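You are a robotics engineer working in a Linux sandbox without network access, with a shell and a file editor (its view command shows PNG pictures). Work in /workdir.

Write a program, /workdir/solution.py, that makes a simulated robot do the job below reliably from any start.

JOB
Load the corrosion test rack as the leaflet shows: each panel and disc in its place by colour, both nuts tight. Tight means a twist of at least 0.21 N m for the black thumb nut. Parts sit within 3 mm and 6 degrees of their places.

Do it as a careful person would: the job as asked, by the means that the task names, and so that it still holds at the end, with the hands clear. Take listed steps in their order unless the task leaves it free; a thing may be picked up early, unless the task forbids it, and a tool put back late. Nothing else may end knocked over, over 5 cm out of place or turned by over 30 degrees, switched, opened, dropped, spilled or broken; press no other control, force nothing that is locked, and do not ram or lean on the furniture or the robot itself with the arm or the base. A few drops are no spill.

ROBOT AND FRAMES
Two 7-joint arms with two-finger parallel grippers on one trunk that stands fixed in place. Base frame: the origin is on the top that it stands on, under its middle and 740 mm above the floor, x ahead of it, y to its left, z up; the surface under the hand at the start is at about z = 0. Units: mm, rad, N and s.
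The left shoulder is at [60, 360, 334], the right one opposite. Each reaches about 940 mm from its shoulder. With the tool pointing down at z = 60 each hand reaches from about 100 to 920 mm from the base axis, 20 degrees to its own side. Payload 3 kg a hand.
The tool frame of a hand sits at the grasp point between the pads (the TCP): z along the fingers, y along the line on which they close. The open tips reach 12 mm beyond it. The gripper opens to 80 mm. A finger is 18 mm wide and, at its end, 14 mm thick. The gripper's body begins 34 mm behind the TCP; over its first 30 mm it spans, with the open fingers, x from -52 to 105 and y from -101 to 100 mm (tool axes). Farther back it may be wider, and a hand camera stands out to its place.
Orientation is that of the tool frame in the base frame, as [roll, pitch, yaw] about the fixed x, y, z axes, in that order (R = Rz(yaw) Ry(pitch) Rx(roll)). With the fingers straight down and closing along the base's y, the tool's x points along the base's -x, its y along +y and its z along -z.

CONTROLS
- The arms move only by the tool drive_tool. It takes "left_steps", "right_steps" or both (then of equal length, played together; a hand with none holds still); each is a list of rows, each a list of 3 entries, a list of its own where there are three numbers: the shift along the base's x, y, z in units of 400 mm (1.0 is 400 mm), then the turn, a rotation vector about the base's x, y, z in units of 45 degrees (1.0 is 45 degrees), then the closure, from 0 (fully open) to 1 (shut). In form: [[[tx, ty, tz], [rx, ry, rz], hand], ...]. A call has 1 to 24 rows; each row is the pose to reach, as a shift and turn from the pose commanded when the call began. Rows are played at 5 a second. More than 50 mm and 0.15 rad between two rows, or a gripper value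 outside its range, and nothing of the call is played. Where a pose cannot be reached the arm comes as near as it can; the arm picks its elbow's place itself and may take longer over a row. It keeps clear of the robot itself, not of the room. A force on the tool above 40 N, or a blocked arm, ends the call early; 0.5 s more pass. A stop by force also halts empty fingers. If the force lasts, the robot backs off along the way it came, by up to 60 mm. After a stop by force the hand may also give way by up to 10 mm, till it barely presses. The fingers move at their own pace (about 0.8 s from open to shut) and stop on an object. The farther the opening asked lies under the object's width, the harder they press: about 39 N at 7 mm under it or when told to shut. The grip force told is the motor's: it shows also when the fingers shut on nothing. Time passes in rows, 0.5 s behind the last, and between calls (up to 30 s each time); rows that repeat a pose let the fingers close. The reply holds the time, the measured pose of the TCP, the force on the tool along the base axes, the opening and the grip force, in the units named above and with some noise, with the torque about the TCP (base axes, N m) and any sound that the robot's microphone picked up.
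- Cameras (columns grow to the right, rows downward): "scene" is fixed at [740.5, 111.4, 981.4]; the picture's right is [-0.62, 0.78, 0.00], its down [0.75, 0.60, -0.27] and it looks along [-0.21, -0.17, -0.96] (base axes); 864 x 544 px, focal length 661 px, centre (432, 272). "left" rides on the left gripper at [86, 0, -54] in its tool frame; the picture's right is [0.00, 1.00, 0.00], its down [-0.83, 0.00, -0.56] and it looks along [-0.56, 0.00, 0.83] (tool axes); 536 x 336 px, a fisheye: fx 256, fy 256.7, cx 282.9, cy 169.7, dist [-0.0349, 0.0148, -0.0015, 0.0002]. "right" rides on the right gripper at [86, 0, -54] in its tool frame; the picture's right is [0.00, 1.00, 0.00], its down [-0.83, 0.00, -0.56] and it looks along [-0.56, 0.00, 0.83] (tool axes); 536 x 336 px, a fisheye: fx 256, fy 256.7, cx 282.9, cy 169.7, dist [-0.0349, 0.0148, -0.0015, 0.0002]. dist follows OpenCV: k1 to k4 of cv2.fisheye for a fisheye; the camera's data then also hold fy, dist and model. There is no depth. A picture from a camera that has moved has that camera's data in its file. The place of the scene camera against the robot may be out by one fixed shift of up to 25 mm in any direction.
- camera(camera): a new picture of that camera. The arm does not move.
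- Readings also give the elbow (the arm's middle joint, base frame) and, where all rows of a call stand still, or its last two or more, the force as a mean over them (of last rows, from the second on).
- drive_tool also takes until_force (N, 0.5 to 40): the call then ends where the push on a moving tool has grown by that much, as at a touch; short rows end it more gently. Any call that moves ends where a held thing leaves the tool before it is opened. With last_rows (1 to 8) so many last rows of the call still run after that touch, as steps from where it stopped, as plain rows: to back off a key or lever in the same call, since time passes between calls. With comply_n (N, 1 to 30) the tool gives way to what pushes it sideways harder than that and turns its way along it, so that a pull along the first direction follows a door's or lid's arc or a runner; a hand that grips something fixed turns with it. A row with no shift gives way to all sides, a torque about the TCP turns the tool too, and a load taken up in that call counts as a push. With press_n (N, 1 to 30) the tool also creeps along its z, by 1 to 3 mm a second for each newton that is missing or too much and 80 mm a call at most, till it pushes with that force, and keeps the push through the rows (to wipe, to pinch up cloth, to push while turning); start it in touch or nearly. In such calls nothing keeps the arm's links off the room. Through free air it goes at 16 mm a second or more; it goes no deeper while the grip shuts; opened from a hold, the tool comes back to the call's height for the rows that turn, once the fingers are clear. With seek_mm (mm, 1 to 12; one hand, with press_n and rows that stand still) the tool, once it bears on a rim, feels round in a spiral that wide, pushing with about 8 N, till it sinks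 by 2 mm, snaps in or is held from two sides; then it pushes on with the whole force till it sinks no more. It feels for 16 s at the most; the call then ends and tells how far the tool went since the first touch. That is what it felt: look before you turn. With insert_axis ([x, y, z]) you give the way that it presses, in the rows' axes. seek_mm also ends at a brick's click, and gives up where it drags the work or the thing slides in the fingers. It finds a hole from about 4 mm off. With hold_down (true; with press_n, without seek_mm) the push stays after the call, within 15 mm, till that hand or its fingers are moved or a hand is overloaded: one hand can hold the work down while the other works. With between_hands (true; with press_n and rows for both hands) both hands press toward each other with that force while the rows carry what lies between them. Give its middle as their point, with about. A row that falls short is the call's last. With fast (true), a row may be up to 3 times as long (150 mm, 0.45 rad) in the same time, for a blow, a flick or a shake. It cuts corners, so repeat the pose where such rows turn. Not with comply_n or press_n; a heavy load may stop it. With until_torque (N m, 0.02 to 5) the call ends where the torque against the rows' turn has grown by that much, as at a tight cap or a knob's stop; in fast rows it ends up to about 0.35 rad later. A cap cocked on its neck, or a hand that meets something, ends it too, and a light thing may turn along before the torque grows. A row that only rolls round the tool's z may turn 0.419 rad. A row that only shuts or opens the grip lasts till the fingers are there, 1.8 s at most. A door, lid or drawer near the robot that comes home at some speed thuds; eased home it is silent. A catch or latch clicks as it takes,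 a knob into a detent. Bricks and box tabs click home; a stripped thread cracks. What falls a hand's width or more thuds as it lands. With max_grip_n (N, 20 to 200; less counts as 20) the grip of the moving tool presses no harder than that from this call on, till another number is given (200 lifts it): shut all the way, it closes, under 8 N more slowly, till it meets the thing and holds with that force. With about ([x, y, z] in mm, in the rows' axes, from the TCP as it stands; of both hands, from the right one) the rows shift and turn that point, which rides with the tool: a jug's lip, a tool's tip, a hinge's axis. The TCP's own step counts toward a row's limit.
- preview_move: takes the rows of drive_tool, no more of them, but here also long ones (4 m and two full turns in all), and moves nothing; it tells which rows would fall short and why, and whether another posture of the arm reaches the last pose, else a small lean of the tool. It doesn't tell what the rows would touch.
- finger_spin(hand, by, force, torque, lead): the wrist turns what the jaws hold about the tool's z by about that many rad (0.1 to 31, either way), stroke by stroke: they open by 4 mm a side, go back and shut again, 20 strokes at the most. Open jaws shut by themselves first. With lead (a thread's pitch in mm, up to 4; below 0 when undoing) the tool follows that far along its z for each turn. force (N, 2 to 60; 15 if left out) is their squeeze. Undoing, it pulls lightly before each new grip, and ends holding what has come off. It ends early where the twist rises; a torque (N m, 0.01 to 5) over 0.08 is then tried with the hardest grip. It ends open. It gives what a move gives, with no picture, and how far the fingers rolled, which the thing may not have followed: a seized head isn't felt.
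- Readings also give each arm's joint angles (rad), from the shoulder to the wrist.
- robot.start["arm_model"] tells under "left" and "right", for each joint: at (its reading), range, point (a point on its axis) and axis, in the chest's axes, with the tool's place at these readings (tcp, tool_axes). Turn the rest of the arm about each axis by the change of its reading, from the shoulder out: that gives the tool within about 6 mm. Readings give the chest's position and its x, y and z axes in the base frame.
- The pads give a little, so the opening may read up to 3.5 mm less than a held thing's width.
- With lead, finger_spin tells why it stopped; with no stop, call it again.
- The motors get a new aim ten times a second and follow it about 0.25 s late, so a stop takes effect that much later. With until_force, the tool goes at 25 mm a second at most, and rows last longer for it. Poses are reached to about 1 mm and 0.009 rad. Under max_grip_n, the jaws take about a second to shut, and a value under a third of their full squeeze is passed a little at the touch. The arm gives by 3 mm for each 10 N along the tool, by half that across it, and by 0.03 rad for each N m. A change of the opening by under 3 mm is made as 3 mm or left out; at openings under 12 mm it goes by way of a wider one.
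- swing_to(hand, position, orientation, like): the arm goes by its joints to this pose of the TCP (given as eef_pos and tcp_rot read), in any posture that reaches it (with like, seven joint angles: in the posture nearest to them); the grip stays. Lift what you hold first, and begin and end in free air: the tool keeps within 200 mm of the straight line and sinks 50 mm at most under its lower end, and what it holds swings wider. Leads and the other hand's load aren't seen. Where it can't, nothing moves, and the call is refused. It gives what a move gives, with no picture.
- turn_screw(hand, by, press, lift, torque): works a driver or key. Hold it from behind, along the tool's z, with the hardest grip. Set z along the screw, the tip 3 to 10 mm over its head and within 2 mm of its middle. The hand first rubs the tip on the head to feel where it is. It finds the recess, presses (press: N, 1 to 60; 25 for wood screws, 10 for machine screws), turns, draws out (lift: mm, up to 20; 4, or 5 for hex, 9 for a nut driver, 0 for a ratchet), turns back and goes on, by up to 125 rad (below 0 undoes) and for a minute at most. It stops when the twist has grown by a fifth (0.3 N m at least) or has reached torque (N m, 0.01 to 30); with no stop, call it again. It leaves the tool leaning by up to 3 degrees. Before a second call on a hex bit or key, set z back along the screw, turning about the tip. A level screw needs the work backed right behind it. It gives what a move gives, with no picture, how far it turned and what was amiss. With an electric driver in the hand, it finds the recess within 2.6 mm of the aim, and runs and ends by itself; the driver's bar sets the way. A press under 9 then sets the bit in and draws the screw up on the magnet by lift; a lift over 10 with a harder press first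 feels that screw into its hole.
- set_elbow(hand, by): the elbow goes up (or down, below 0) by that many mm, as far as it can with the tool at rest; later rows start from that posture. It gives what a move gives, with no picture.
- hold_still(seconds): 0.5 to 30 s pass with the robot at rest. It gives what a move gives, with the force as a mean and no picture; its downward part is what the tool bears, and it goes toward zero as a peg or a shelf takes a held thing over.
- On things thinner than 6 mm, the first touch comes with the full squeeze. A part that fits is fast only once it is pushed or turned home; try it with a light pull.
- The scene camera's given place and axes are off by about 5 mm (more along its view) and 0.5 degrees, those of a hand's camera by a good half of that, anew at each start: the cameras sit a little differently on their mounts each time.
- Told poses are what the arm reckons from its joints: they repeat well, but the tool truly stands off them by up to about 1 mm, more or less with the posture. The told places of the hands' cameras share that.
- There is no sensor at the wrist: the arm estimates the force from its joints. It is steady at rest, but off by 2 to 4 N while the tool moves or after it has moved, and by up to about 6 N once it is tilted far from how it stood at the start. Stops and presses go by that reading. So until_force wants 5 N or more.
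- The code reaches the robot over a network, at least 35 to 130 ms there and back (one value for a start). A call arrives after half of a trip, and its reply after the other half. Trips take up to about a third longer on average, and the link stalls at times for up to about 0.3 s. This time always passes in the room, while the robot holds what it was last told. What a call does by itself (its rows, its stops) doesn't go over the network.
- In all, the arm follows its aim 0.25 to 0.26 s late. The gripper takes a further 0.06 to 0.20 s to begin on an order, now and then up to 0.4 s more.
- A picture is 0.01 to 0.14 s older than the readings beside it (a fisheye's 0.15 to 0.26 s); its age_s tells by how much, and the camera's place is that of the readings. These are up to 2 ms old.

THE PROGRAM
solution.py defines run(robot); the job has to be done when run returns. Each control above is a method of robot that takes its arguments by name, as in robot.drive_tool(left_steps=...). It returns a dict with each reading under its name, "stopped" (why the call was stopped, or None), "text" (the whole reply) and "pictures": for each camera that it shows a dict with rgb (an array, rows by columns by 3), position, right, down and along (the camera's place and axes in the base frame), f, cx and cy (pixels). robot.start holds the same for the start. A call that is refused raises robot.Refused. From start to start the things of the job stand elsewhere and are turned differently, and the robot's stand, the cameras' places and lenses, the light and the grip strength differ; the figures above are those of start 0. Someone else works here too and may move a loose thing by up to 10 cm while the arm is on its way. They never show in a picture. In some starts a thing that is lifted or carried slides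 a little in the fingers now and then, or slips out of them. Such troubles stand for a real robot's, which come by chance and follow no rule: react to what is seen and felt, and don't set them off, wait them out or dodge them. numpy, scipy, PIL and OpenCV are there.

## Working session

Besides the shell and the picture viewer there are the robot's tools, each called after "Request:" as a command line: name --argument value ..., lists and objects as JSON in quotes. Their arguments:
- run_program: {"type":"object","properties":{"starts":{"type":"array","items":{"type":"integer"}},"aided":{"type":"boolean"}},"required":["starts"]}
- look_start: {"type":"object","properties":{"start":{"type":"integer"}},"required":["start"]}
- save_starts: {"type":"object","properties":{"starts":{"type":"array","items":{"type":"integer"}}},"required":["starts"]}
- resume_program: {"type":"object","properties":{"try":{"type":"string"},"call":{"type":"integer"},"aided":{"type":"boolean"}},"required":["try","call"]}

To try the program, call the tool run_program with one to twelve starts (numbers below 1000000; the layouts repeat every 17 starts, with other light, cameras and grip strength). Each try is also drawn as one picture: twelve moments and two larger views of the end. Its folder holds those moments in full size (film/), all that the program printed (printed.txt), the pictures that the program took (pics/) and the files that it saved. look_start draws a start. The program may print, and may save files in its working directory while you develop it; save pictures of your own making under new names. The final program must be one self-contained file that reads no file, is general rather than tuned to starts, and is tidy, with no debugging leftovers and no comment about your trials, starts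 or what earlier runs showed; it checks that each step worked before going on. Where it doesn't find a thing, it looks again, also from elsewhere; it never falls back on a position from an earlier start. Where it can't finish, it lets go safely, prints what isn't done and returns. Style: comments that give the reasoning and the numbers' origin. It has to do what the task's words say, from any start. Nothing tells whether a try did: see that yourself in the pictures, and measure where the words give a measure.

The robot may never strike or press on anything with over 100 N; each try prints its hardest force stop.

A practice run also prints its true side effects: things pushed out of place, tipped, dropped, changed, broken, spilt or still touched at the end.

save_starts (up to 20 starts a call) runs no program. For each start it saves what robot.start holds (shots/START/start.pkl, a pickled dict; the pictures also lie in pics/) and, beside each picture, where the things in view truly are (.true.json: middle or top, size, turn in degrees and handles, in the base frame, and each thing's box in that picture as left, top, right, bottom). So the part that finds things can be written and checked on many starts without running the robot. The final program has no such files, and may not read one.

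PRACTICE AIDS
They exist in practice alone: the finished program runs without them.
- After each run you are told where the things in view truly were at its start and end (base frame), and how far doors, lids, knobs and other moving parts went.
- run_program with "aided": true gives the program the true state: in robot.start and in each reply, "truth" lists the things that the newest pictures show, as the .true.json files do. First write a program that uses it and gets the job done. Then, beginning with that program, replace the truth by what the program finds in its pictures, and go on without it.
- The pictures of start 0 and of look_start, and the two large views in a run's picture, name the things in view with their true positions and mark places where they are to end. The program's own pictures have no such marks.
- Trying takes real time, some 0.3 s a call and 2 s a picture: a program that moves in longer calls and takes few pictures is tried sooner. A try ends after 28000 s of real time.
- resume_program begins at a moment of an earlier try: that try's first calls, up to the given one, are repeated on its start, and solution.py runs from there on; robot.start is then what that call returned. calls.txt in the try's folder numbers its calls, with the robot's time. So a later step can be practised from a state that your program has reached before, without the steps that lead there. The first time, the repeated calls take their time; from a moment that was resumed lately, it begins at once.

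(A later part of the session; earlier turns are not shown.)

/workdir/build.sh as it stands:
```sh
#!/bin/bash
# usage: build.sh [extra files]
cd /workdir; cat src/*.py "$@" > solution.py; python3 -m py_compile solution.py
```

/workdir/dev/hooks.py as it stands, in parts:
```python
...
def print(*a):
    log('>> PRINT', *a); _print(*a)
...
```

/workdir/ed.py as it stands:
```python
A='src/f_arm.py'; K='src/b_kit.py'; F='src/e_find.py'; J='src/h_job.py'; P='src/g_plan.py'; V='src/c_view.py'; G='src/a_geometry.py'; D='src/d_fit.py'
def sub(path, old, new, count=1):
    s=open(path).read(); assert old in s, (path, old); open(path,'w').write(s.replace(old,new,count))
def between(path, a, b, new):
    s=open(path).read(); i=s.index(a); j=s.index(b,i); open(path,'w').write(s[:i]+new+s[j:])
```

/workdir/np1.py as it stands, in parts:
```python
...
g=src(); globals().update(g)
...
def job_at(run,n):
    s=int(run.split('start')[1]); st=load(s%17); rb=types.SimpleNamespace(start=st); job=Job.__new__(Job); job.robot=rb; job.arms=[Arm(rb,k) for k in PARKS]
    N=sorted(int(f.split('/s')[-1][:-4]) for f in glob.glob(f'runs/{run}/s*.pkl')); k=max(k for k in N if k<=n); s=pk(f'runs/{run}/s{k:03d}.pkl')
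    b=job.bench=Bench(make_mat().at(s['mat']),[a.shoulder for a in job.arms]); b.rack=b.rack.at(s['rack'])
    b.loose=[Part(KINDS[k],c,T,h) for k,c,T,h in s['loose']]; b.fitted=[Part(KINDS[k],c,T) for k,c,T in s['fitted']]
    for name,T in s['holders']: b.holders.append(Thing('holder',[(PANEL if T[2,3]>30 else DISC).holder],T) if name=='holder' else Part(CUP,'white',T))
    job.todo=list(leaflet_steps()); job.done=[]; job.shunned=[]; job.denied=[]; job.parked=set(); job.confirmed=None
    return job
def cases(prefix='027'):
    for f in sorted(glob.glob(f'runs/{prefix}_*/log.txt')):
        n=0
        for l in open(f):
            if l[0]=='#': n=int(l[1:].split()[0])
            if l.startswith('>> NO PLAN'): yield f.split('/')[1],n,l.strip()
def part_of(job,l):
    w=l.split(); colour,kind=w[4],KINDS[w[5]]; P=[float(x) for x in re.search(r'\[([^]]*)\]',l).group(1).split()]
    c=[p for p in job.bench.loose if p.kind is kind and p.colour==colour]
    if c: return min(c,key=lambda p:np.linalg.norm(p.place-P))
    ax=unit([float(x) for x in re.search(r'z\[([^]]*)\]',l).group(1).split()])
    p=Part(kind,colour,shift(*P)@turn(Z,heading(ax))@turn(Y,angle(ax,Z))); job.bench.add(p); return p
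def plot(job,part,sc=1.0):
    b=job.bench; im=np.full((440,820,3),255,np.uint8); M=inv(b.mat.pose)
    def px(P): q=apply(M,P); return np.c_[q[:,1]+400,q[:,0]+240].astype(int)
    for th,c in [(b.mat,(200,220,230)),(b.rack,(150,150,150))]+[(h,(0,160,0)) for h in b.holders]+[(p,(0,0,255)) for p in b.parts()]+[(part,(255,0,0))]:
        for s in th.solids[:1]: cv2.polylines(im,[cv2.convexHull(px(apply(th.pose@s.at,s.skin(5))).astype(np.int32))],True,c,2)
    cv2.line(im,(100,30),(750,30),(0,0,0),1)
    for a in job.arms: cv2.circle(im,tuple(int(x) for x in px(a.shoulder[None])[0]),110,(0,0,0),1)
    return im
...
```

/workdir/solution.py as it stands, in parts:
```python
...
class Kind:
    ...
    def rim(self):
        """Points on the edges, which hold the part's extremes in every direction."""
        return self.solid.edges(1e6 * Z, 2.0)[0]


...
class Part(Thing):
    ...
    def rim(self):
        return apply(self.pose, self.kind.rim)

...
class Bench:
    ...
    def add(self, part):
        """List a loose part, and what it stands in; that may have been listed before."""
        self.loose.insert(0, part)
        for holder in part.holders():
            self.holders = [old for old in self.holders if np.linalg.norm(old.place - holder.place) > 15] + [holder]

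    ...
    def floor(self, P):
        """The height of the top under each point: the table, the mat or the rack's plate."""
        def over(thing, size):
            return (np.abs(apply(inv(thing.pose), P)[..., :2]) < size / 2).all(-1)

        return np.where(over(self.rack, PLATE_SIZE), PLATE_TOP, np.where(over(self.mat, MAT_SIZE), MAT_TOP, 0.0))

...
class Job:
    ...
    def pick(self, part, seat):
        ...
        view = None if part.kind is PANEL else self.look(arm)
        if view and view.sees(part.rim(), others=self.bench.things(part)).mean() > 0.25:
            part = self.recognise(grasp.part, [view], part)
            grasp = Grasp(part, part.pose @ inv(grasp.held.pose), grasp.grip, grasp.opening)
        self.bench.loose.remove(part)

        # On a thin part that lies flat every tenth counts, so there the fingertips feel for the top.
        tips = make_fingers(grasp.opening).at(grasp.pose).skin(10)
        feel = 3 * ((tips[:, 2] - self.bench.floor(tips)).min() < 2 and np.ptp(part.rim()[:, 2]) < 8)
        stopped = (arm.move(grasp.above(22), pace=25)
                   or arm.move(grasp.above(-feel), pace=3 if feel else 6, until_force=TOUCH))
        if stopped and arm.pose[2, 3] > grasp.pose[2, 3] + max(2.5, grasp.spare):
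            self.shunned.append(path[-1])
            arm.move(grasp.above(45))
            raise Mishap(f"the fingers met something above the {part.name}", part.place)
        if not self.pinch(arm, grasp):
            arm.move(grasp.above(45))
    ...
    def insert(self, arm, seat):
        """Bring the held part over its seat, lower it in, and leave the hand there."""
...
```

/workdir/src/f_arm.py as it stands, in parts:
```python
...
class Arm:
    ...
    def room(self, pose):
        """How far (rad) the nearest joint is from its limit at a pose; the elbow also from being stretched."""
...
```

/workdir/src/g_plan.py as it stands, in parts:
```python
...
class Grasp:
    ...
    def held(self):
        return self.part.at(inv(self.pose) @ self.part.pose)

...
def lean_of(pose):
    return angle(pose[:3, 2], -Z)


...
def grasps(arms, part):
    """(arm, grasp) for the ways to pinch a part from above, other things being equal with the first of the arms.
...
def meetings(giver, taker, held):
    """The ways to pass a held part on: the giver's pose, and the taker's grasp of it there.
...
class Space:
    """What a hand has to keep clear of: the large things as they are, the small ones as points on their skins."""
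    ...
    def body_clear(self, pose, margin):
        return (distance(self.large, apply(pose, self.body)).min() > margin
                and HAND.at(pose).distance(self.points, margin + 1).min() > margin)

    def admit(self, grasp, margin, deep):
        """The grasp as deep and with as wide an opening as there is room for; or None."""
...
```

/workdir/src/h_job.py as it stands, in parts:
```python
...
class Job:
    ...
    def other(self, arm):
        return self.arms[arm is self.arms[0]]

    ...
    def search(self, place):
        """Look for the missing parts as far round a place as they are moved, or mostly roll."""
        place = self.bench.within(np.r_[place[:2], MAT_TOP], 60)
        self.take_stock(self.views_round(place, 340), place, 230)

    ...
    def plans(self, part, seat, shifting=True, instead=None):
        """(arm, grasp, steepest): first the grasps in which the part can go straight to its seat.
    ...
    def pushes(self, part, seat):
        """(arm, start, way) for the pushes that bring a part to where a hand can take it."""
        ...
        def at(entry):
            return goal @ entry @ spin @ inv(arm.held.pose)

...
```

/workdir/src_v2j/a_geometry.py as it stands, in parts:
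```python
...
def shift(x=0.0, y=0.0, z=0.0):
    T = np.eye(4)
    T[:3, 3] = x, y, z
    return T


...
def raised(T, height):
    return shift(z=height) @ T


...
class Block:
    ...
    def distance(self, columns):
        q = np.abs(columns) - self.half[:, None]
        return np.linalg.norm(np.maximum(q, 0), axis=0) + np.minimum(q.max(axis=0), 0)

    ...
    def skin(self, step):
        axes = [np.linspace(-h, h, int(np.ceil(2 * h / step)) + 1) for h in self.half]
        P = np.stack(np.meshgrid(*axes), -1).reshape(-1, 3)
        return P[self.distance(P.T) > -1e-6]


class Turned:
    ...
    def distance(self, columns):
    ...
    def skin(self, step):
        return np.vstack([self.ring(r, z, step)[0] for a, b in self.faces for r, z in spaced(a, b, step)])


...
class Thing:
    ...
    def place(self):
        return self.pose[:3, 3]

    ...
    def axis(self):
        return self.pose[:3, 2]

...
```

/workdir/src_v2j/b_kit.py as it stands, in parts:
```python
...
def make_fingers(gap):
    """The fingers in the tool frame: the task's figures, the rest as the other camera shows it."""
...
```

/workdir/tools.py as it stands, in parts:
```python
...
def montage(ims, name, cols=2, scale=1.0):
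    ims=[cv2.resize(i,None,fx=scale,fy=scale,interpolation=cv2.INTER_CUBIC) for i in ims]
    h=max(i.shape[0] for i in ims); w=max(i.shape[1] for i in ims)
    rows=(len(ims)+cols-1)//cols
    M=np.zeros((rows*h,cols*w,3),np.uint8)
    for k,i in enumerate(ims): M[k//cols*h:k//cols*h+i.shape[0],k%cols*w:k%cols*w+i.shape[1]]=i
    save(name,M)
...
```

```bash
cd /workdir; cat np5.py; cat np1.py | head -30; cat src/g_plan.py
```

```text
from np1 import *
for run,n,l in cases('045'):
    job=job_at(run,n); p=part_of(job,l); sp=Space(job.bench,p); why=Counter(); job.todo=job.todo[len(job.bench.fitted):]
    for arm,gr in grasps(job.arms,p):
        if not sp.body_clear(gr.pose,6): k='leaflet' if distance(job.bench.walls[:1],apply(gr.pose,sp.body)).min()<6 else 'body-large' if distance(sp.large,apply(gr.pose,sp.body)).min()<6 else 'body-small'
        elif not sp.admit(gr,1.5,False): k='fingers'
        elif min(arm.room(gr.pose),arm.room(raised(gr.pose,130)))<=0.1: k='reach'
        else: k='onward'
        why[k,gr.grip.width]+=1
        if k in('fingers','onward') and gr.grip.width==48 and arm.side=='left':
            f=make_fingers(56).at(gr.pose@shift(z=-gr.spare)); print(k,round(lean_of(gr.pose)),distance(sp.large,f.skin(10)).min().round(1),f.distance(sp.points,8).min().round(1))
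    print(run,n,p.name,apply(inv(job.bench.mat.pose),p.place).round(1),round(p.tilt),dict(why))
    montage([plot(job,p)],'m.png',1,1)
# the NO PLAN states of run 027: restore, and say why
from tools import *
import sys,time,glob,types,re
g=src(); globals().update(g)
KINDS={k.name:k for k in (PANEL,DISC,SPACER,NUT,TUBE,FUNNEL,CUP)}
def job_at(run,n):
    s=int(run.split('start')[1]); st=load(s%17); rb=types.SimpleNamespace(start=st); job=Job.__new__(Job); job.robot=rb; job.arms=[Arm(rb,k) for k in PARKS]
    N=sorted(int(f.split('/s')[-1][:-4]) for f in glob.glob(f'runs/{run}/s*.pkl')); k=max(k for k in N if k<=n); s=pk(f'runs/{run}/s{k:03d}.pkl')
    b=job.bench=Bench(make_mat().at(s['mat']),[a.shoulder for a in job.arms]); b.rack=b.rack.at(s['rack'])
    b.loose=[Part(KINDS[k],c,T,h) for k,c,T,h in s['loose']]; b.fitted=[Part(KINDS[k],c,T) for k,c,T in s['fitted']]
    for name,T in s['holders']: b.holders.append(Thing('holder',[(PANEL if T[2,3]>30 else DISC).holder],T) if name=='holder' else Part(CUP,'white',T))
    job.todo=list(leaflet_steps()); job.done=[]; job.shunned=[]; job.denied=[]; job.parked=set(); job.confirmed=None
    return job
def cases(prefix='027'):
    for f in sorted(glob.glob(f'runs/{prefix}_*/log.txt')):
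        n=0
        for l in open(f):
            if l[0]=='#': n=int(l[1:].split()[0])
            if l.startswith('>> NO PLAN'): yield f.split('/')[1],n,l.strip()
def part_of(job,l):
    w=l.split(); colour,kind=w[4],KINDS[w[5]]; P=[float(x) for x in re.search(r'\[([^]]*)\]',l).group(1).split()]
    c=[p for p in job.bench.loose if p.kind is kind and p.colour==colour]
    if c: return min(c,key=lambda p:np.linalg.norm(p.place-P))
    ax=unit([float(x) for x in re.search(r'z\[([^]]*)\]',l).group(1).split()])
    p=Part(kind,colour,shift(*P)@turn(Z,heading(ax))@turn(Y,angle(ax,Z))); job.bench.add(p); return p
def plot(job,part,sc=1.0):
    b=job.bench; im=np.full((440,820,3),255,np.uint8); M=inv(b.mat.pose)
    def px(P): q=apply(M,P); return np.c_[q[:,1]+400,q[:,0]+240].astype(int)
    for th,c in [(b.mat,(200,220,230)),(b.rack,(150,150,150))]+[(h,(0,160,0)) for h in b.holders]+[(p,(0,0,255)) for p in b.parts()]+[(part,(255,0,0))]:
        for s in th.solids[:1]: cv2.polylines(im,[cv2.convexHull(px(apply(th.pose@s.at,s.skin(5))).astype(np.int32))],True,c,2)


# ---------------------------------------------------------------- choosing grasps
# The functions here list tool poses, the best first. What costs time to check is left to Space.

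@dataclass(eq=False)
class Grasp:
    part: Part              # turned so that its frame's top is the end that is gripped
    pose: np.ndarray        # the tool's
    grip: Grip
    opening: float = 0.0    # of the jaws on the way in

    @property
    def held(self):
        return self.part.at(inv(self.pose) @ self.part.pose)

    @property
    def spare(self):
        """By how much the tool may stay behind this pose, and still have enough of the part between the pads."""
        place = inv(self.pose) @ self.part.pose @ self.grip.frame
        return self.grip.shallowest + self.grip.by_the_top * abs(place[2, 2]) - place[2, 3]

    def above(self, height):
        """The tool on its way in or out, which is the steepest one along the pads."""
        closing = self.pose[:3, 1]
        return shift(*(height * unit(Z - closing[2] * closing))) @ self.pose


def lean_of(pose):
    return angle(pose[:3, 2], -Z)


def sinkage(held):
    """How far a held part may slide down and still be held: its top then lies 2 mm over the fingertips."""
    return 10 - held.rim()[:, 2].min()


def strain(arm, pose):
    """How awkward a pose is for an arm: a lean of 20 degrees counts like a roll of 90 from the middle."""
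    return lean_of(pose) / 20 + (arm.posture(pose)[6] / 90) ** 2


def by_cost(options):
    return [option for option, _ in sorted(options, key=score)]


def grasps(arms, part):
    """(arm, grasp) for the ways to pinch a part from above, other things being equal with the first of the arms.

    The hand meets the table beyond a lean of about 50 degrees.
    """
    options = []
    askews = np.arange(-90, 91, 7.5) if part.kind.reversible else np.arange(-180, 180, 7.5)
    # The line on which the jaws close may slope as much as the part leans out of its rest.
    steepest = 0.2 + np.sin(np.radians(min(abs(part.tilt - tilt) for tilt in (0, *part.kind.tilts))))
    for n, grip in enumerate(part.kind.grips):
        hands = [grip.frame @ turn(Y, askew) @ DOWN @ shift(z=-grip.deepest) for askew in askews]
        for turned, (askew, hand) in itertools.product(part.turns(), zip(askews, hands)):
            pose = turned.pose @ hand
            slope = abs(pose[2, 1])
            if pose[2, 2] < -np.cos(np.radians(53)) and (slope < steepest or part.kind is PANEL):
                cost = abs(askew) / 12 + 15 * slope + 4 * n
                options += [((arm, Grasp(turned, pose, grip)), cost + strain(arm, pose) + 2 * k)
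                            for k, arm in enumerate(arms)]
    return by_cost(options)


def placings(arm, held, pose, towards):
    """The tool poses that bring a held part to pose, best those in which the camera looks towards a point."""
    options = []
    for spin in held.spins():
        at = pose @ spin @ inv(held.pose)
        if lean_of(at) < 66:
            away = angle(-at[:3, 0] * [1, 1, 0], (towards - at[:3, 3]) * [1, 1, 0])
            options.append((at, strain(arm, at) + away / 90))
    return by_cost(options)


def settings(arm, held, spot, steepest):
    """The tool poses that set a held part down over spot, each with the part as it then comes to rest.

    Only rests count that are tilted by less than steepest, the more upright the better.
    """
    kind, options = held.kind, []
    leans = [turn(Y, degrees) for degrees in range(-60, 61, 5)] + [turn(X, degrees) for degrees in (-42, 42)]
    for leaning, rest in itertools.product(leans, rests(kind, held.colour)):
        part = held.at(leaning @ DOWN @ held.pose)
        off = abs(part.tilt - rest.tilt)
        if kind is PANEL:
            off = min(angle(part.pose[:3, 0], Z), angle(part.pose[:3, 0], -Z))
        if rest.steady and rest.tilt < steepest and off <= max(4, kind.righting):
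            for yaw in range(0, 360, 15):
                over = shift(*spot) @ turn(Z, yaw)
                pose = over @ shift(*-part.place[:2], -part.rim()[:, 2].min()) @ leaning @ DOWN
                lying = rest.at(over @ turn(Z, heading(part.axis)) @ rest.pose)
                options.append(((pose, lying), strain(arm, pose) + off / 8 + rest.tilt / 10))
    return by_cost(options)


def meetings(giver, taker, held):
    """The ways to pass a held part on: the giver's pose, and the taker's grasp of it there.

    The hands point at each other and slope down alike, in front of the trunk and above the leaflet's top.
    """
    grip, options = held.kind.grips[0], []
    for turned in held.turns():
        take = turned.pose @ grip.frame @ DOWN @ shift(z=-grip.deepest)
        hands = [HAND.at(take), make_fingers(grip.width + 20).at(take)]
        own = np.vstack([HAND.skin(10), make_fingers(held.kind.grips[-1].width).skin(5)])
        if angle(Z, take[:3, 2]) > 125 or distance(hands, own).min() < 4:
            continue
        ahead, up = unit(Z - take[:3, 2]), -unit(Z + take[:3, 2])
        between = shift(*held.place)
        between[:3, :3] = np.c_[ahead, np.cross(up, ahead), up]
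        for x, y, yaw in itertools.product((480, 400, 560), (0, -100, 100), (0, -25, 25)):
            give = shift(x, y, 280) @ turn(Z, heading(taker.shoulder - giver.shoulder) + yaw) @ inv(between)
            grasp = Grasp(turned.at(give @ turned.pose), give @ take, grip, grip.width + 20)
            cost = strain(giver, give) + strain(taker, grasp.pose) + np.hypot(x - 480, y) / 200
            options.append(((give, grasp), cost))
    return by_cost(options)


def ways_out(bench, part):
    """The shifts by which a part can slide unhindered, the short ones first, each with the part as it then lies."""
    things, skin = bench.things(part), part.skin(4) + 1.5 * Z
    # It may touch something already, and its place is known to half a millimetre.
    tightest = min(0, distance(things, skin).min()) - 0.5
    for length, degrees in itertools.product((20, 40, 70, 110), range(0, 360, 15)):
        way = length * (bench.rack.pose @ turn(Z, degrees))[:3, 0]
        floors = bench.floor(part.rim() + way)
        safe = np.ptp(floors) == 0 and np.allclose(bench.within(part.place + way, 50), part.place + way)
        if safe and distance(things, skin + spaced(0 * way, way, 4)[:, None]).min() > tightest:
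            yield way, part.at(shift(*way[:2], floors[0] - part.rim()[:, 2].min()) @ part.pose)


def shoves(arms, part, way):
    """(arm, pose) for the shut fingertips 3 mm behind a part and 1.5 mm over its foot, about to push it along way."""
    frame, options = turn(Z, heading(way)), []
    rim = apply(inv(frame), part.rim())
    for yaw, lean in itertools.product(range(0, 360, 90), range(-40, 41, 5)):
        pose = tool((0, 0, 0), yaw, lean)
        P = make_fingers(0).at(pose).skin(3)
        lift = rim[:, 2].min() + 1.5 - P[:, 2].min()
        pushing, passing = (P[P[:, 2] + lift < rim[:, 2].max() + over] for over in (-0.5, 2))
        # A fingertip that slopes like a runner would ride over a flat part.
        if passing[:, 0].max() < pushing[:, 0].max() + 3:
            pose = frame @ shift(rim[:, 0].min() - 3 - passing[:, 0].max(), rim[:, 1].mean() - pushing[:, 1].mean(),
                                 lift) @ pose
            options += [((arm, pose), strain(arm, pose) + 2 * k) for k, arm in enumerate(arms)]
    return by_cost(options)


class Space:
    """What a hand has to keep clear of: the large things as they are, the small ones as points on their skins."""

    def __init__(self, bench, but=None):
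        plate, *fittings = bench.rack.solids
        # The sides of the mat and the plate are known to 3 mm only, their tops much better.
        tops = [Thing("top", [Block(2 * solid.half + [6, 6, 0], solid.at)], thing.pose)
                for thing, solid in ((bench.mat, bench.mat.solids[0]), (bench.rack, plate))]
        self.large = [bench.table, bench.fences, *bench.walls, *tops]
        small = [Thing("fittings", fittings, bench.rack.pose), *bench.holders, *bench.parts()]
        self.points = np.vstack([thing.skin(4) for thing in small if thing is not but])
        self.body = HAND.skin(40)

    def fingers_clear(self, pose, opening, margin):
        """The fingers may come as near as 0.7 mm to a top, since that is felt and does no harm."""
        fingers = make_fingers(opening).at(pose)
        return distance(self.large, fingers.skin(10)).min() > 0.7 and fingers.distance(self.points, 8).min() > margin

    def body_clear(self, pose, margin):
        return (distance(self.large, apply(pose, self.body)).min() > margin
                and HAND.at(pose).distance(self.points, margin + 1).min() > margin)

    def admit(self, grasp, margin, deep):
        """The grasp as deep and with as wide an opening as there is room for; or None."""
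        grip, wide = grasp.grip, 1 + 2.5 * margin
        spare = grip.shallowest - grip.deepest if deep else grasp.spare
        if self.body_clear(grasp.pose @ shift(z=-spare), wide) and HAND.distance(grasp.held.rim()).min() > 3:
            for back, play in itertools.product(np.arange(0, spare + 0.1, 0.75), (14, 8)):
                pose = grasp.pose @ shift(z=-back)
                if self.fingers_clear(pose, grip.width + play, margin) and self.body_clear(pose, wide):
                    return Grasp(grasp.part, pose, grip, grip.width + play)
        return None

    def passable(self, poses, opening, margin):
        """Whether the hand can go straight through the poses."""
        return all(self.body_clear(pose, 3 + margin) and self.fingers_clear(pose, opening, margin)
                   for A, B in zip(poses, poses[1:]) for pose in steps_between(A, B, 10, 1)[::-1])

    def lowest(self, pose, axis, seat, opening):
        """How far up the axis from pose the hand has to stop on its way to a seat; None if that is too early."""
        for height in np.arange(0, seat.way - seat.least + 0.1, 2.0):
            at = shift(*(height * axis)) @ pose
            if self.body_clear(at, 4) and self.fingers_clear(at, opening, 0.5):
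                return height
        return None


def free_spots(bench, near, but=None):
    """Places on the mat with the most room round them, the nearer the better."""
    P = bench.table_top(20, (-100, -320), (120, 320)).reshape(-1, 3) + MAT_TOP * Z
    things = [thing for thing in [bench.rack, *bench.holders, *bench.parts(), *bench.walls] if thing is not but]
    room = distance(things, P + 12 * Z, within=90)
    spots = []
    for spot in P[np.argsort(np.linalg.norm(P - near, axis=1) / 10 - room + 1e3 * (room < 35))]:
        if all(np.linalg.norm(spot - other) > 60 for other in spots):
            spots.append(spot)
    return spots[:4]
```

```bash
cd /workdir && cat > np6.py <<'E'
from np1 import *
for run,n,l in list(cases('045'))[:1]:
    job=job_at(run,n); p=part_of(job,l); sp=Space(job.bench,p); job.todo=job.todo[len(job.bench.fitted):]
    print(p.pose.round(2))
    for arm,gr in grasps(job.arms,p):
        a=sp.admit(gr,1.5,False)
        if gr.grip.width==48 and arm.side=='left':
            f=make_fingers(56).at(gr.pose@shift(z=-gr.spare))
            print(round(lean_of(gr.pose)), bool(a), round(arm.room(gr.pose),2), round(arm.room(raised(gr.pose,130)),2), sp.body_clear(gr.pose,4), distance(sp.large,f.skin(10)).min().round(1),f.distance(sp.points,8).min().round(1), a and len(meetings(arm,job.other(arm),a.held)), gr.held.axis.round(1), gr.held.place.round())
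    t=time.time(); print(next(job.pushes(p,job.todo[0]),None), time.time()-t)
    montage([plot(job,p)],'m.png',1,1)
E
timeout 500 python3 np6.py; grep -n "PANEL = " -B12 -A16 src/b_kit.py; tail -5 runs/045_start166/printed.txt
```

```text
[[  0.    -0.76  -0.65 613.61]
 [  0.    -0.65   0.76 328.19]
 [ -1.    -0.     0.     9.05]
 [  0.     0.     0.     1.  ]]
0 True 0.84 0.8 True 1.0 8.0 54 [ 1. -0. -0.] [-14.   0.   9.]
7 False 0.79 0.73 True -0.2 8.0 None [ 1.  -0.  -0.1] [-14.   0.  11.]
8 False 0.91 0.87 True -0.2 8.0 None [1.  0.  0.1] [-14.  -0.   7.]
15 False 0.7 0.69 True -1.3 8.0 None [ 1.   0.  -0.3] [-14.   0.  13.]
15 False 1.0 0.96 True -1.3 8.0 None [ 1.  -0.   0.3] [-14.   0.   5.]
22 False 0.62 0.67 True -2.4 8.0 None [ 0.9 -0.  -0.4] [-13.   0.  14.]
23 False 1.06 1.05 True -2.5 8.0 None [ 0.9 -0.   0.4] [-13.   0.   4.]
30 False 0.62 0.68 True -3.5 8.0 None [ 0.9 -0.  -0.5] [-12.   0.  16.]
0 True -0.33 -0.3 True 0.9 8.0 54 [ 1.  0. -0.] [-14.   0.   9.]
30 False 1.0 1.15 False -3.5 8.0 None [ 0.9 -0.   0.5] [-12.   0.   2.]
7 False -0.12 -0.14 True -0.2 8.0 None [1.  0.  0.1] [-14.  -0.   7.]
37 False 0.85 0.68 False -3.7 8.0 None [ 0.8  0.  -0.6] [-11.   0.  18.]
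8 False -0.09 -0.14 True -0.2 8.0 None [ 1.   0.  -0.1] [-14.   0.  11.]
38 False 0.93 1.18 False -3.7 8.0 None [ 0.8 -0.   0.6] [-11.  -0.   0.]
15 False 0.15 0.09 True -1.4 8.0 None [1.  0.  0.3] [-14.  -0.   5.]
45 False 0.84 0.68 False -2.8 8.0 None [ 0.7  0.  -0.7] [-10.  -0.  19.]
15 False -0.0 -0.06 True -1.4 8.0 None [ 1.   0.  -0.3] [-14.  -0.  13.]
45 False 0.86 1.08 False -2.8 8.0 None [0.7 0.  0.7] [-10.   0.  -1.]
22 False 0.47 0.39 True -2.5 8.0 None [ 0.9 -0.   0.4] [-13.  -0.   4.]
23 False 0.06 -0.0 False -2.5 8.0 None [ 0.9  0.  -0.4] [-13.   0.  14.]
52 False 0.82 0.67 False -2.0 8.0 None [ 0.6 -0.  -0.8] [-9.  0. 20.]
53 False 0.77 0.98 False -2.0 8.0 None [ 0.6 -0.   0.8] [-9.  0. -2.]
30 False 0.57 0.71 True -3.5 8.0 None [ 0.9 -0.   0.5] [-12.   0.   2.]
30 False 0.1 0.04 False -3.6 8.0 None [ 0.9  0.  -0.5] [-12.   0.  16.]
37 False 0.85 0.74 False -3.6 8.0 None [0.8 0.  0.6] [-11.   0.   0.]
38 False 0.13 0.06 False -3.6 8.0 None [ 0.8 -0.  -0.6] [-11.  -0.  18.]
45 False 0.9 0.73 False -2.7 8.0 None [0.7 0.  0.7] [-10.   0.  -1.]
45 False 0.14 0.07 False -2.7 8.0 None [ 0.7 -0.  -0.7] [-10.   0.  19.]
52 False 0.88 0.72 False -2.0 8.0 None [0.6 0.  0.8] [-9.  0. -2.]
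53 False 0.13 0.08 False -2.0 8.0 None [ 0.6 -0.  -0.8] [-9.  0. 20.]
(<Arm object at 0x7f0ca4f26c10>, array([[-2.55555387e-01,  9.66794417e-01,  0.00000000e+00,
         6.67834711e+02],
       [ 9.66794417e-01,  2.55555387e-01,  0.00000000e+00,
         3.42523428e+02],
       [ 0.00000000e+00,  0.00000000e+00, -1.00000000e+00,
         2.09512470e+01],
       [ 0.00000000e+00,  0.00000000e+00,  0.00000000e+00,
         1.00000000e+00]]), array([-22.23627158,  -5.87777391,   0.        ])) 0.17224717140197754
108-    @property
109-    def reach(self):
110-        """How far its middle may lie from that of a patch of its colour."""
111-        return max(10.0, 0.5 * np.linalg.norm(self.solid.high[1:]))
112-
113-    @cached_property
114-    def rim(self):
115-        """Points on the edges, which hold the part's extremes in every direction."""
116-        return self.solid.edges(1e6 * Z, 2.0)[0]
117-
118-
119-BY_ENDS = Grip(turn(X, 90), 16, 5, 10)
120:PANEL = Kind("panel", Block((3, 48, 80)), (90,), True,
121-             (Grip(shift(z=27) @ turn(Z, 90), 3, 0, 6), Grip(shift(z=14) @ turn(Y, 90), 48, 9, 12)),
122-             askew=31, righting=50, holder=Block((16, 62, 16), shift(z=-32)))
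123-DISC = Kind("disc", Turned([(4.75, -2.5), (22.6, -2.5), (22.8, 2.3), (4.75, 2.5)]), (0,), True,
124-            (Grip(shift(), 46, 4.5, 11.3),), righting=40,
125-            holder=Turned([(0, -11.5), (15, -11.5), (15, -2.5), (4, -2.5), (4, 8), (0, 8)]))
126-SPACER = Kind("spacer", pipe(19.8, 9.6, -8, 8), (0, 90), True, (Grip(shift(), 20, 6.5, 10.3, 3), BY_ENDS),
127-              righting=26)
128-NUT = Kind("nut", Turned([(4.2, -8), (8, -8), (8, -4), (13.4, -4), (13.4, 8), (4.2, 8)]), (0, 90, 180), False,
129-           (Grip(shift(z=2), 27.5, 5, 9.5, 2), BY_ENDS), righting=20)
130-TUBE = Kind("tube", Turned([(0, -45), (15, -45), (15, 45), (12, 45), (12, -42), (0, -42)]), (0, 90), False,
131-            (Grip(shift(z=33), 30, 3, 7.5), Grip(shift(), 30, 3, 7.5)), askew=40, righting=9, squeeze=20)
132-FUNNEL = Kind("funnel", Turned([(1.5, -38), (3.2, -38), (3.2, -22), (7, -22), (11, -15), (11, -9), (16, -9), (16, -5),
133-                                (11, -5), (28.5, 26), (28.5, 38), (26.5, 38), (26.5, 26), (1.5, -20)]),
134-              (0, 70, 180), False,
135-              (Grip(shift(z=32), 57, 2, 8), Grip(shift(z=-7), 32, 7, 10), Grip(shift(z=-33), 6.4, 8, 11)),
136-              askew=50, righting=15, squeeze=20)
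Trying again: the blue panel in slot 3 won't go in.
Stopped: no hand can take the blue panel where it lies. Not done: blue panel in slot 3, green panel in slot 4, steel disc on stud 1, copper disc on stud 2, white spacer on stud 1, white spacer on stud 2, brass disc on stud 1, steel disc on stud 2, white spacer on stud 1, white spacer on stud 2, copper disc on stud 1, brass disc on stud 2, white spacer on stud 1, white spacer on stud 2, black nut on stud 1, black nut on stud 2, tube in the socket, funnel on the tube.
```

View /workdir/v/m.png

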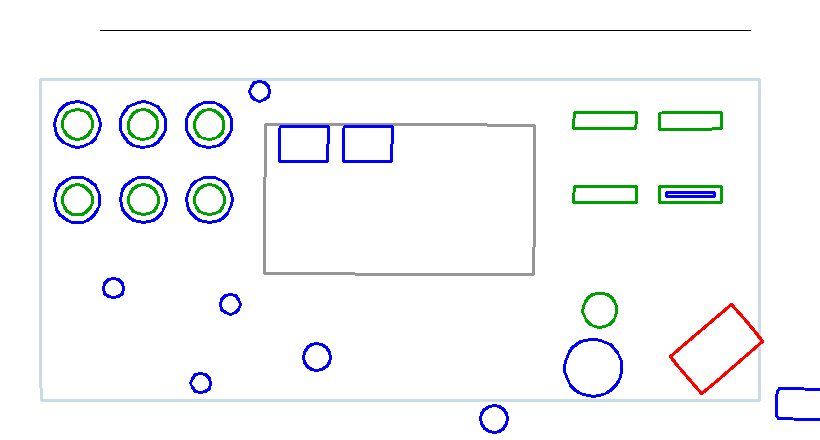

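```bash
cd /workdir && cat > np7.py <<'E'
from np1 import *
for run,n,l in list(cases('045')):
    job=job_at(run,n); p=part_of(job,l); sp=Space(job.bench,p); job.todo=job.todo[len(job.bench.fitted):]
    print(n, l[:80], [(a.side,round(lean_of(g.pose)),s) for a,g,s in job.plans(p,job.todo[0])])
    for arm,gr in grasps(job.arms,p):
        a=sp.admit(gr,1.5,False)
        if a and arm.room(a.pose)>0.1:
            tk=job.other(arm)
            r=sorted([(round(min(arm.room(pose),arm.room(pose@shift(z=-70))),2),round(min(tk.room(g.pose),tk.room(g.pose@shift(z=-70))),2)) for pose,g in meetings(arm,tk,a.held)],key=lambda x:-min(x))
            print(arm.side, a.held.axis.round(1), r[:6])
    break
E
timeout 500 python3 np7.py; grep -n "NO PLAN" runs/045_start166/log.txt | cut -c1-150; tail -40 runs/045_start166/log.txt | cut -c1-200
```

```text
380 >> NO PLAN 2s blue panel [613.6 328.2 9.0] z[-0.65 0.76 0.00] h80.7 [('left', 0, np.float64(79.91651593992209)), ('left', 0, np.float64(79.91651593992209)), ('left', 0, np.float64(79.91651593992209)), ('left', 0, np.float64(114.91651593992209)), ('left', 0, np.float64(114.91651593992209)), ('left', 0, np.float64(114.91651593992209))]
left [ 1. -0. -0.] [(np.float64(0.85), np.float64(0.87)), (np.float64(1.03), np.float64(0.8)), (np.float64(0.99), np.float64(0.79)), (np.float64(0.78), np.float64(1.04)), (np.float64(0.78), np.float64(1.0)), (np.float64(1.03), np.float64(0.66))]
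357:>> NO PLAN 2s blue panel [613.6 328.2 9.0] z[-0.65 0.76 0.00] h80.7
#340 t526 drive l n3  p[394.2, 62.6, 278.7] F[-0.1, -0.9, -0.6] T0.25 q[2.2, -0.3, -1.3, 2.3, 2.5, -0.6, -3.4] gap3.1/25  
#341 swing_to REFUSED it found no way there; nothing moved
#342 preview_move left hand would fall short: row 3, 4, 5, 6 (row 3: joint 5, 6 at its end (1 is at the shoulder); short by 63.0 mm and 0.332 rad; another posture of the arm reac
#344 t528 drive l n3  p[394.2, 62.6, 278.7] F[-0.2, -1.0, -0.6] T0.26 q[2.2, -0.3, -1.3, 2.3, 2.5, -0.6, -3.4] gap3.1/25  
#345 swing_to REFUSED it found no way there; nothing moved
#346 preview_move left hand would fall short: row 4, 5, 6, 7 (row 4: joint 5, 6 at its end (1 is at the shoulder); short by 27.0 mm and 0.157 rad; another posture of the arm reac
#348 t529 drive l n3  p[394.2, 62.6, 278.7] F[-0.1, -1.1, -0.7] T0.26 q[2.2, -0.3, -1.3, 2.3, 2.5, -0.6, -3.4] gap3.1/25  
#349 swing_to REFUSED it found no way there; nothing moved
#350 preview_move left hand would fall short: row 2, 3, 4, 5, 6 (row 2: joint 6, 7 at its end (1 is at the shoulder); short by 114.0 mm and 0.349 rad; another posture of the arm 
#352 t531 drive l n3  p[394.2, 62.6, 278.7] F[-0.1, -1.1, -0.6] T0.27 q[2.2, -0.3, -1.3, 2.3, 2.5, -0.6, -3.4] gap3.1/25  
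#353 swing_to REFUSED it found no way there; nothing moved
#354 preview_move left hand would fall short: row 6 (row 6: joint 5, 6 at its end (1 is at the shoulder); short by 24.0 mm and 0.14 rad; another posture of the arm reaches the la
#356 t532 drive l n3  p[394.2, 62.6, 278.7] F[0.1, -1.1, -0.7] T0.25 q[2.2, -0.3, -1.3, 2.3, 2.5, -0.6, -3.4] gap3.1/25  
#357 swing_to REFUSED it found no way there; nothing moved
#359 t538 drive l n23  p[603.0, 311.6, 190.8] F[0.0, -1.6, -0.3] T0.31 q[2.0, -0.8, -1.8, 2.0, 2.5, -0.4, -2.1] gap3.1/25  
#360 t539 drive l n5  p[615.1, 325.4, 80.4] F[-0.7, -1.5, -0.1] T0.3 q[2.2, -1.0, -2.1, 2.0, 2.3, -0.2, -1.9] gap3.1/25  
#361 t540 set_e l n0 by=300 p[615.1, 325.2, 80.5] F[-0.5, -1.7, 0.1] T0.29 q[2.2, -1.0, -2.1, 2.0, 2.3, -0.2, -1.9] gap3.1/25  
#362 t542 drive l n7 until_force=6 p[615.1, 326.1, 59.2] F[-1.8, -1.2, 1.8] T0.42 q[2.2, -1.0, -2.1, 2.0, 2.3, -0.2, -1.9] gap3.1/25  
#363 t543 drive l n1  p[615.2, 326.1, 59.1] F[-0.7, -2.1, -0.7] T0.37 q[2.2, -1.0, -2.1, 2.0, 2.3, -0.2, -1.9] gap11.1/0  
#364 t544 drive l n2  p[615.1, 326.1, 59.1] F[-0.8, -2.0, -0.6] T0.36 q[2.2, -1.0, -2.1, 2.0, 2.3, -0.2, -1.9] gap11.1/0  
#365 t545 drive l n4  p[593.7, 347.2, 92.1] F[-0.4, -0.9, -0.5] T0.17 q[2.0, -1.0, -2.0, 2.1, 2.3, -0.3, -1.9] gap11.1/0  
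#367 t547 drive l n7  p[594.0, 346.8, 257.3] F[0.7, -1.5, 0.5] T0.07 q[1.8, -0.9, -1.6, 2.0, 2.5, -0.6, -1.9] gap11.1/0  
#368 t552 swing l n0 position=[559.61, 347.96, 380.0] orientation=[3.14, 0.0, 2.5] like=[-0.47, -0.2, 0.46, 2.14, 0.09, 1.18, -0.69] p[559.4, 347.9, 379.9] F[0.1, -2.5, 0.7] T0.04 q[-0.4, -0.2, 0.4, 2
#370 t555 drive l n12  p[626.7, 343.3, 149.2] F[1.0, -1.7, 0.0] T0.09 q[-0.4, 0.3, 0.4, 2.2, -0.3, 0.7, -1.4] gap11.1/0  
#371 camera left
#373 t560 drive l n21  p[595.1, 302.4, 150.0] F[0.1, -0.9, 0.0] T0.09 q[-0.1, 0.3, 0.2, 2.2, -0.0, 0.7, 0.4] gap11.1/0  
#374 camera left
>> find blue panel 2s 0.77 [614, 328, 9] t90
>> inspect blue panel [624.6 311.5 9.5] z[-0.55 0.83 0.00] h123.6 -> blue panel [613.6 328.2 9.0] z[-0.65 0.76 0.00] h80.7
>> SET DOWN blue panel [613.6 328.2 9.0] z[-0.65 0.76 0.00] h80.7
#376 t566 drive l n21  p[614.5, 359.7, 149.3] F[-0.1, -4.3, 0.2] T0.19 q[-0.4, 0.3, 0.4, 2.2, -0.3, 0.7, -1.4] gap11.1/0  
#377 camera left
#379 t571 drive l n21  p[583.1, 318.0, 150.3] F[-1.2, -2.0, -0.9] T-0.1 q[-0.1, 0.3, 0.2, 2.2, -0.0, 0.7, 0.4] gap11.1/0  
#380 camera left
>> recognise blue panel [613.6 328.2 9.0] z[-0.65 0.76 0.00] h80.7 -> [613.9 328.1 8.5] z[-0.65 0.76 -0.00] h3.4 0.79
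>> NO PLAN 2s blue panel [613.6 328.2 9.0] z[-0.65 0.76 0.00] h80.7
>> PRINT Stopped: no hand can take the blue panel where it lies. Not done: blue panel in slot 3, green panel in slot 4, steel disc on stud 1, copper disc on stud 2, white spacer on stud 1, white space
#381 t581 drive r n1  p[380.1, -438.7, 330.2] F[0.3, 1.5, -0.5] T-0.03 q[-0.6, -0.7, 0.3, 2.7, 0.2, 1.2, -0.5] gap80.1/0  
#382 t582 drive l n1  p[583.0, 318.0, 150.2] F[-1.4, -2.1, -0.8] T-0.12 q[-0.1, 0.3, 0.2, 2.2, -0.0, 0.7, 0.4] gap19.0/0  
#383 t585 drive l n15  p[380.1, 600.5, 329.8] F[0.5, -3.0, 0.3] T-0.02 q[-0.4, -0.5, -0.2, 2.5, -0.1, 1.1, -0.6] gap19.0/0  
```

```bash
cd /workdir && grep -n "def settle" -A32 src/e_find.py; grep -n "def add" -A14 src/*.py; grep -n "def floor" -A12 src/*.py; grep -h ">> recognise" runs/04[15]_*/log.txt | awk '{print $3,$4,$0}' | python3 -c "
import sys,re,collections,numpy as np
d=collections.defaultdict(list)
for l in sys.stdin:
    m=re.search(r'-> \[([^]]*)\] z\[([^]]*)\]',l)
    if m:
        z=float(m.group(1).split()[2]); t=abs(float(m.group(2).split()[2]))
        d[l.split()[1],round(t),round(z/4)*4].append(z)
for k,v in sorted(d.items()): print(k,len(v),np.percentile(v,[0,10,50,90,100]).round(1))
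"
```

```text
169:def settle(part, views, others, loose=False):
170-    """The part fitted to its edges, and its likeness. Unless loose it keeps to its rest's height and tilt."""
171-    known = prior(np.eye(4), (6, 6, 6), (12, 12, 12)) if loose else prior(np.eye(4), (6, 6, 0.5), (0.7, 0.7, 12))
172-    others = others + part.holders()
173-    part = fit(part, views, known, others, reaches=(5, 4, 3, 3, 2, 2, 2, 1.5, 1.5))
174-    return part, likeness(part, views, others)
175-
176-
177-def lean(part, views, others, floor):
178-    """The part as it may lean on something over a top at that height, and its likeness.
179-
180-    All its attitudes are tried, some 6 mm apart at its ends. Silhouettes sort them, then edges do.
181-    """
182-    kind, tries = part.kind, []
183-    step = min(22.5, np.degrees(6 / np.linalg.norm(kind.rim, axis=1).max()))
184-    for tilt, yaw, spin in itertools.product(np.arange(step, 90 + step if kind.reversible else 180, step),
185-                                             np.arange(0, 360, step), (0, 90) if kind is PANEL else (0,)):
186-        trial = Part(kind, part.colour, shift(*part.place[:2]) @ turn(Z, yaw) @ turn(Y, tilt) @ turn(Z, spin))
187-        trial = trial.at(raised(trial.pose, floor - trial.rim()[:, 2].min()))
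188-        tries.append(cover(trial, views, grid(0.6 * kind.reach, 0.2 * kind.reach, (0, 4, 8))))
189-    tries = [slide(trial, views, grid(2.5, 1.25, (-2, 0, 2)), others, slack=1.3) for trial in best(tries, 60)]
190-    part, like = max((settle(trial, views, others, loose=True) for trial in best(tries, 10)), key=score)
191-    # A free pose fits any picture a little better than one at rest. Without a known prop it is hard to believe.
192-    P = part.skin(3)
193-    propped = distance(others, P[P[:, 2] > P[:, 2].min() + 5]).min(initial=np.inf) < 2.5
194-    return part, like - (0.05 if propped else 0.15)
195-
196-
197-def gaping(tube, views):
198-    """Above 0 if the views bear out that the tube's top is its open end, below 0 if they show the opposite.
199-
200-    The bore's edge has a support of about 0.6 on an open end, and next to none on a closed one.
201-    """
src/e_find.py:29:    def add(self, part):
src/e_find.py-30-        """List a loose part, and what it stands in; that may have been listed before."""
src/e_find.py-31-        self.loose.insert(0, part)
src/e_find.py-32-        for holder in part.holders():
src/e_find.py-33-            self.holders = [old for old in self.holders if np.linalg.norm(old.place - holder.place) > 15] + [holder]
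src/e_find.py-34-
src/e_find.py-35-    def may_hold(self, part):
src/e_find.py-36-        """Whether there may be a holder under the part. They are fixed, one for each panel and disc of the kit."""
src/e_find.py-37-        alike = [holder for holder in self.holders if holder.solids[0] is part.kind.holder]
src/e_find.py-38-        return (len(alike) < sum(seat.part.kind is part.kind for seat in leaflet_steps())
src/e_find.py-39-                or any(np.linalg.norm(holder.place - part.place) < 6 for holder in alike))
src/e_find.py-40-
src/e_find.py-41-    def parts(self):
src/e_find.py-42-        return self.loose + [part.at(self.rack.pose @ part.pose) for part in self.fitted]
src/e_find.py-43-
src/e_find.py:52:    def floor(self, P):
src/e_find.py-53-        """The height of the top under each point: the table, the mat or the rack's plate."""
src/e_find.py-54-        def over(thing, size):
src/e_find.py-55-            return (np.abs(apply(inv(thing.pose), P)[..., :2]) < size / 2).all(-1)
src/e_find.py-56-
src/e_find.py-57-        return np.where(over(self.rack, PLATE_SIZE), PLATE_TOP, np.where(over(self.mat, MAT_SIZE), MAT_TOP, 0.0))
src/e_find.py-58-
src/e_find.py-59-    def table_top(self, cell, low=TABLE_LOW, high=TABLE_HIGH):
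src/e_find.py-60-        """A grid of points on the table between two corners, which are given in the mat's frame."""
src/e_find.py-61-        u, v = np.meshgrid(*(np.arange(a, b + 1, cell) for a, b in zip(low, high)))
src/e_find.py-62-        return apply(self.mat.pose, np.dstack([u, v, 0 * u]))
src/e_find.py-63-
src/e_find.py-64-    def ground(self, middle=None, radius=2000.0):
('disc', 1, 12) 1 [11.8 11.8 11.8 11.8 11.8]
('disc', 1, 16) 1 [15.6 15.6 15.6 15.6 15.6]
('disc', 1, 20) 134 [18.4 18.8 19.3 19.8 20.5]
('disc', 1, 24) 1 [25. 25. 25. 25. 25.]
('funnel', 1, 44) 16 [43.9 44.  44.5 45.  45.4]
('funnel', 1, 48) 4 [46.  46.  46.2 46.6 46.7]
('nut', 1, 8) 11 [8.2 8.3 8.4 8.7 9.1]
('nut', 1, 12) 1 [12.1 12.1 12.1 12.1 12.1]
('nut', 1, 16) 28 [16.2 16.3 16.6 17.  17.1]
('panel', 0, 8) 2 [8.5 8.6 8.8 9.  9.1]
('panel', 1, 48) 93 [47.  47.6 48.1 48.8 49.1]
('spacer', 0, 8) 6 [9.  9.2 9.5 9.6 9.6]
('spacer', 0, 16) 1 [16.8 16.8 16.8 16.8 16.8]
('spacer', 1, 8) 64 [7.  7.3 7.6 7.8 8.3]
('spacer', 1, 16) 71 [14.6 15.2 15.5 15.9 16.7]
('spacer', 1, 28) 1 [29.8 29.8 29.8 29.8 29.8]
('tube', 0, 16) 3 [14.2 14.3 14.5 14.8 14.9]
('tube', 0, 24) 1 [22.8 22.8 22.8 22.8 22.8]
('tube', 1, 52) 16 [53.2 53.2 53.5 53.8 53.9]
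('tube', 1, 56) 4 [54.  54.  54.  54.4 54.6]
```

```bash
cd /workdir && grep -n "^class Thing" -A40 src/a_geometry.py | head -70; grep -n "^class Part" -A52 src/b_kit.py
```

```text
181:class Thing:
182-    """Solids that move together. Fits use the edges of those in shown."""
183-
184-    def __init__(self, name, solids, pose=None, shown=None):
185-        self.name, self.solids = name, solids
186-        self.pose = np.eye(4) if pose is None else pose
187-        self.shown = solids if shown is None else shown
188-
189-    @property
190-    def place(self):
191-        return self.pose[:3, 3]
192-
193-    @property
194-    def axis(self):
195-        return self.pose[:3, 2]
196-
197-    def at(self, pose):
198-        moved = copy.copy(self)
199-        moved.pose = pose
200-        return moved
201-
202-    def distance(self, P, within=30.0):
203-        return distance([self], P, within)
204-
205-    def edges(self, eye, step):
206-        points, tangents = [], []
207-        for solid in self.shown:
208-            T = self.pose @ solid.at
209-            P, D = solid.edges(apply(inv(T), eye), step)
210-            points.append(apply(T, P))
211-            tangents.append(D @ T[:3, :3].T)
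212-        return np.vstack(points), np.vstack(tangents)
213-
214-    def skin(self, step):
215-        return np.vstack([apply(self.pose @ s.at, s.skin(step)) for s in self.solids])
216-
217-
218-def distance(things, P, within=30.0):
219-    """Signed distance of the points from the nearest of the things, capped at within."""
220-    columns = np.asarray(P, float).reshape(-1, 3).T.copy()
221-    nearest = np.full(columns.shape[1], float(within))
141:class Part(Thing):
142-    """A part of the kit; held_up tells that it stands in its kind's holder."""
143-
144-    def __init__(self, kind, colour, pose=None, held_up=False):
145-        super().__init__(f"{colour} {kind.name}", [kind.solid], pose)
146-        self.kind, self.colour, self.held_up = kind, colour, held_up
147-
148-    @property
149-    def tilt(self):
150-        tilt = angle(self.axis, Z)
151-        return min(tilt, 180 - tilt) if self.kind.reversible else tilt
152-
153-    def rim(self):
154-        return apply(self.pose, self.kind.rim)
155-
156-    @property
157-    def steady(self):
158-        """Whether it can be set down like this on a bare top; the funnel does stand on its tip, but only just."""
159-        rim = self.rim()
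160-        feet = rim[rim[:, 2] < rim[:, 2].min() + 1]
161-        return not self.held_up and np.ptp(feet[:, :2], axis=0).max() > 0.3 * (self.place[2] - feet[0, 2])
162-
163-    def headings(self):
164-        """The turns about the vertical that make it look different, some 6 mm apart at its ends."""
165-        if self.kind is not PANEL and not 1 < self.tilt < 179:
166-            return [0]
167-        step = min(22.5, np.degrees(6 / np.linalg.norm(self.rim()[:, :2] - self.place[:2], axis=1).max()))
168-        return np.arange(0, 180 if self.kind.reversible else 360, step)
169-
170-    def spins(self):
171-        """The turns about its own axis that leave it as it is."""
172-        return [turn(Z, degrees) for degrees in range(0, 360, 180 if self.kind is PANEL else 15)]
173-
174-    def turns(self):
175-        """The part in all poses that can't be told from this one."""
176-        flips = [np.eye(4), turn(X, 180)] if self.kind.reversible else [np.eye(4)]
177-        return [self.at(self.pose @ flip @ spin) for flip in flips for spin in self.spins()]
178-
179-    def holders(self):
180-        return [Thing("holder", [self.kind.holder], self.pose)] if self.held_up else []
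181-
182-
183-# ---------------------------------------------------------------- the leaflet
184-
185-@dataclass(eq=False)
186-class Seat:
187-    name: str
188-    part: Part      # as it is to end, in the rack's frame
189-    way: float      # how far it travels along its axis from the first touch to there
190-    least: float    # and how much of that has to be done before it may be let go
191-
192-    @cached_property
193-    def settled(self):
```

```bash
cd /workdir && python3 - <<'E'
from ed import *
sub(K, '''    @property
    def steady(self):''', '''    @property
    def flat(self):
        """Whether it is a panel or a disc that lies on its face."""
        return np.ptp(self.rim()[:, 2]) < 8

    @property
    def steady(self):''')
sub(F, '''        self.loose.insert(0, part)
''', '''        # Pictures err by up to 1.5 mm in height. Sunk that far into its top, a flat part would leave nothing to grip.
        if part.flat:
            part.pose = raised(part.pose, max(0, self.floor(part.place) - part.rim()[:, 2].min()))
        self.loose.insert(0, part)
''')
sub(J, "and np.ptp(part.rim()[:, 2]) < 8)", "and part.flat)")
E
cat > np8.py <<'E'
from np1 import *
for run,n,l in list(cases('045')):
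    for dz in (0,-0.5,-1.5,-2.5,1):
        job=job_at(run,n); p=part_of(job,l); job.todo=job.todo[len(job.bench.fitted):]
        job.bench.loose.remove(p); p=p.at(raised(p.pose,dz)); job.bench.add(p)
        print(dz, p.place.round(1), [(a.side,round(lean_of(g.pose)),g.pose[2,3].round(1)) for a,g,s in job.plans(p,job.todo[0])][:1])
E
./build.sh && timeout 500 python3 np8.py; awk 'length>120' solution.py | wc -l; grep -n -i "start [0-9]\|trial\b.*#\|run 0\|debug\|pickle\|open(" solution.py | head; python3 -m pyflakes solution.py 2>/dev/null | head; cp -r src src_v2k
```

```text
0 [613.6 328.2   9.6] [('left', 0, np.float64(20.9))]
-0.5 [613.6 328.2   9.6] [('left', 0, np.float64(20.9))]
-1.5 [613.6 328.2   9.6] [('left', 0, np.float64(20.9))]
-2.5 [613.6 328.2   9.6] [('left', 0, np.float64(20.9))]
1 [613.6 328.2  10. ] [('left', 0, np.float64(21.3))]
0
```

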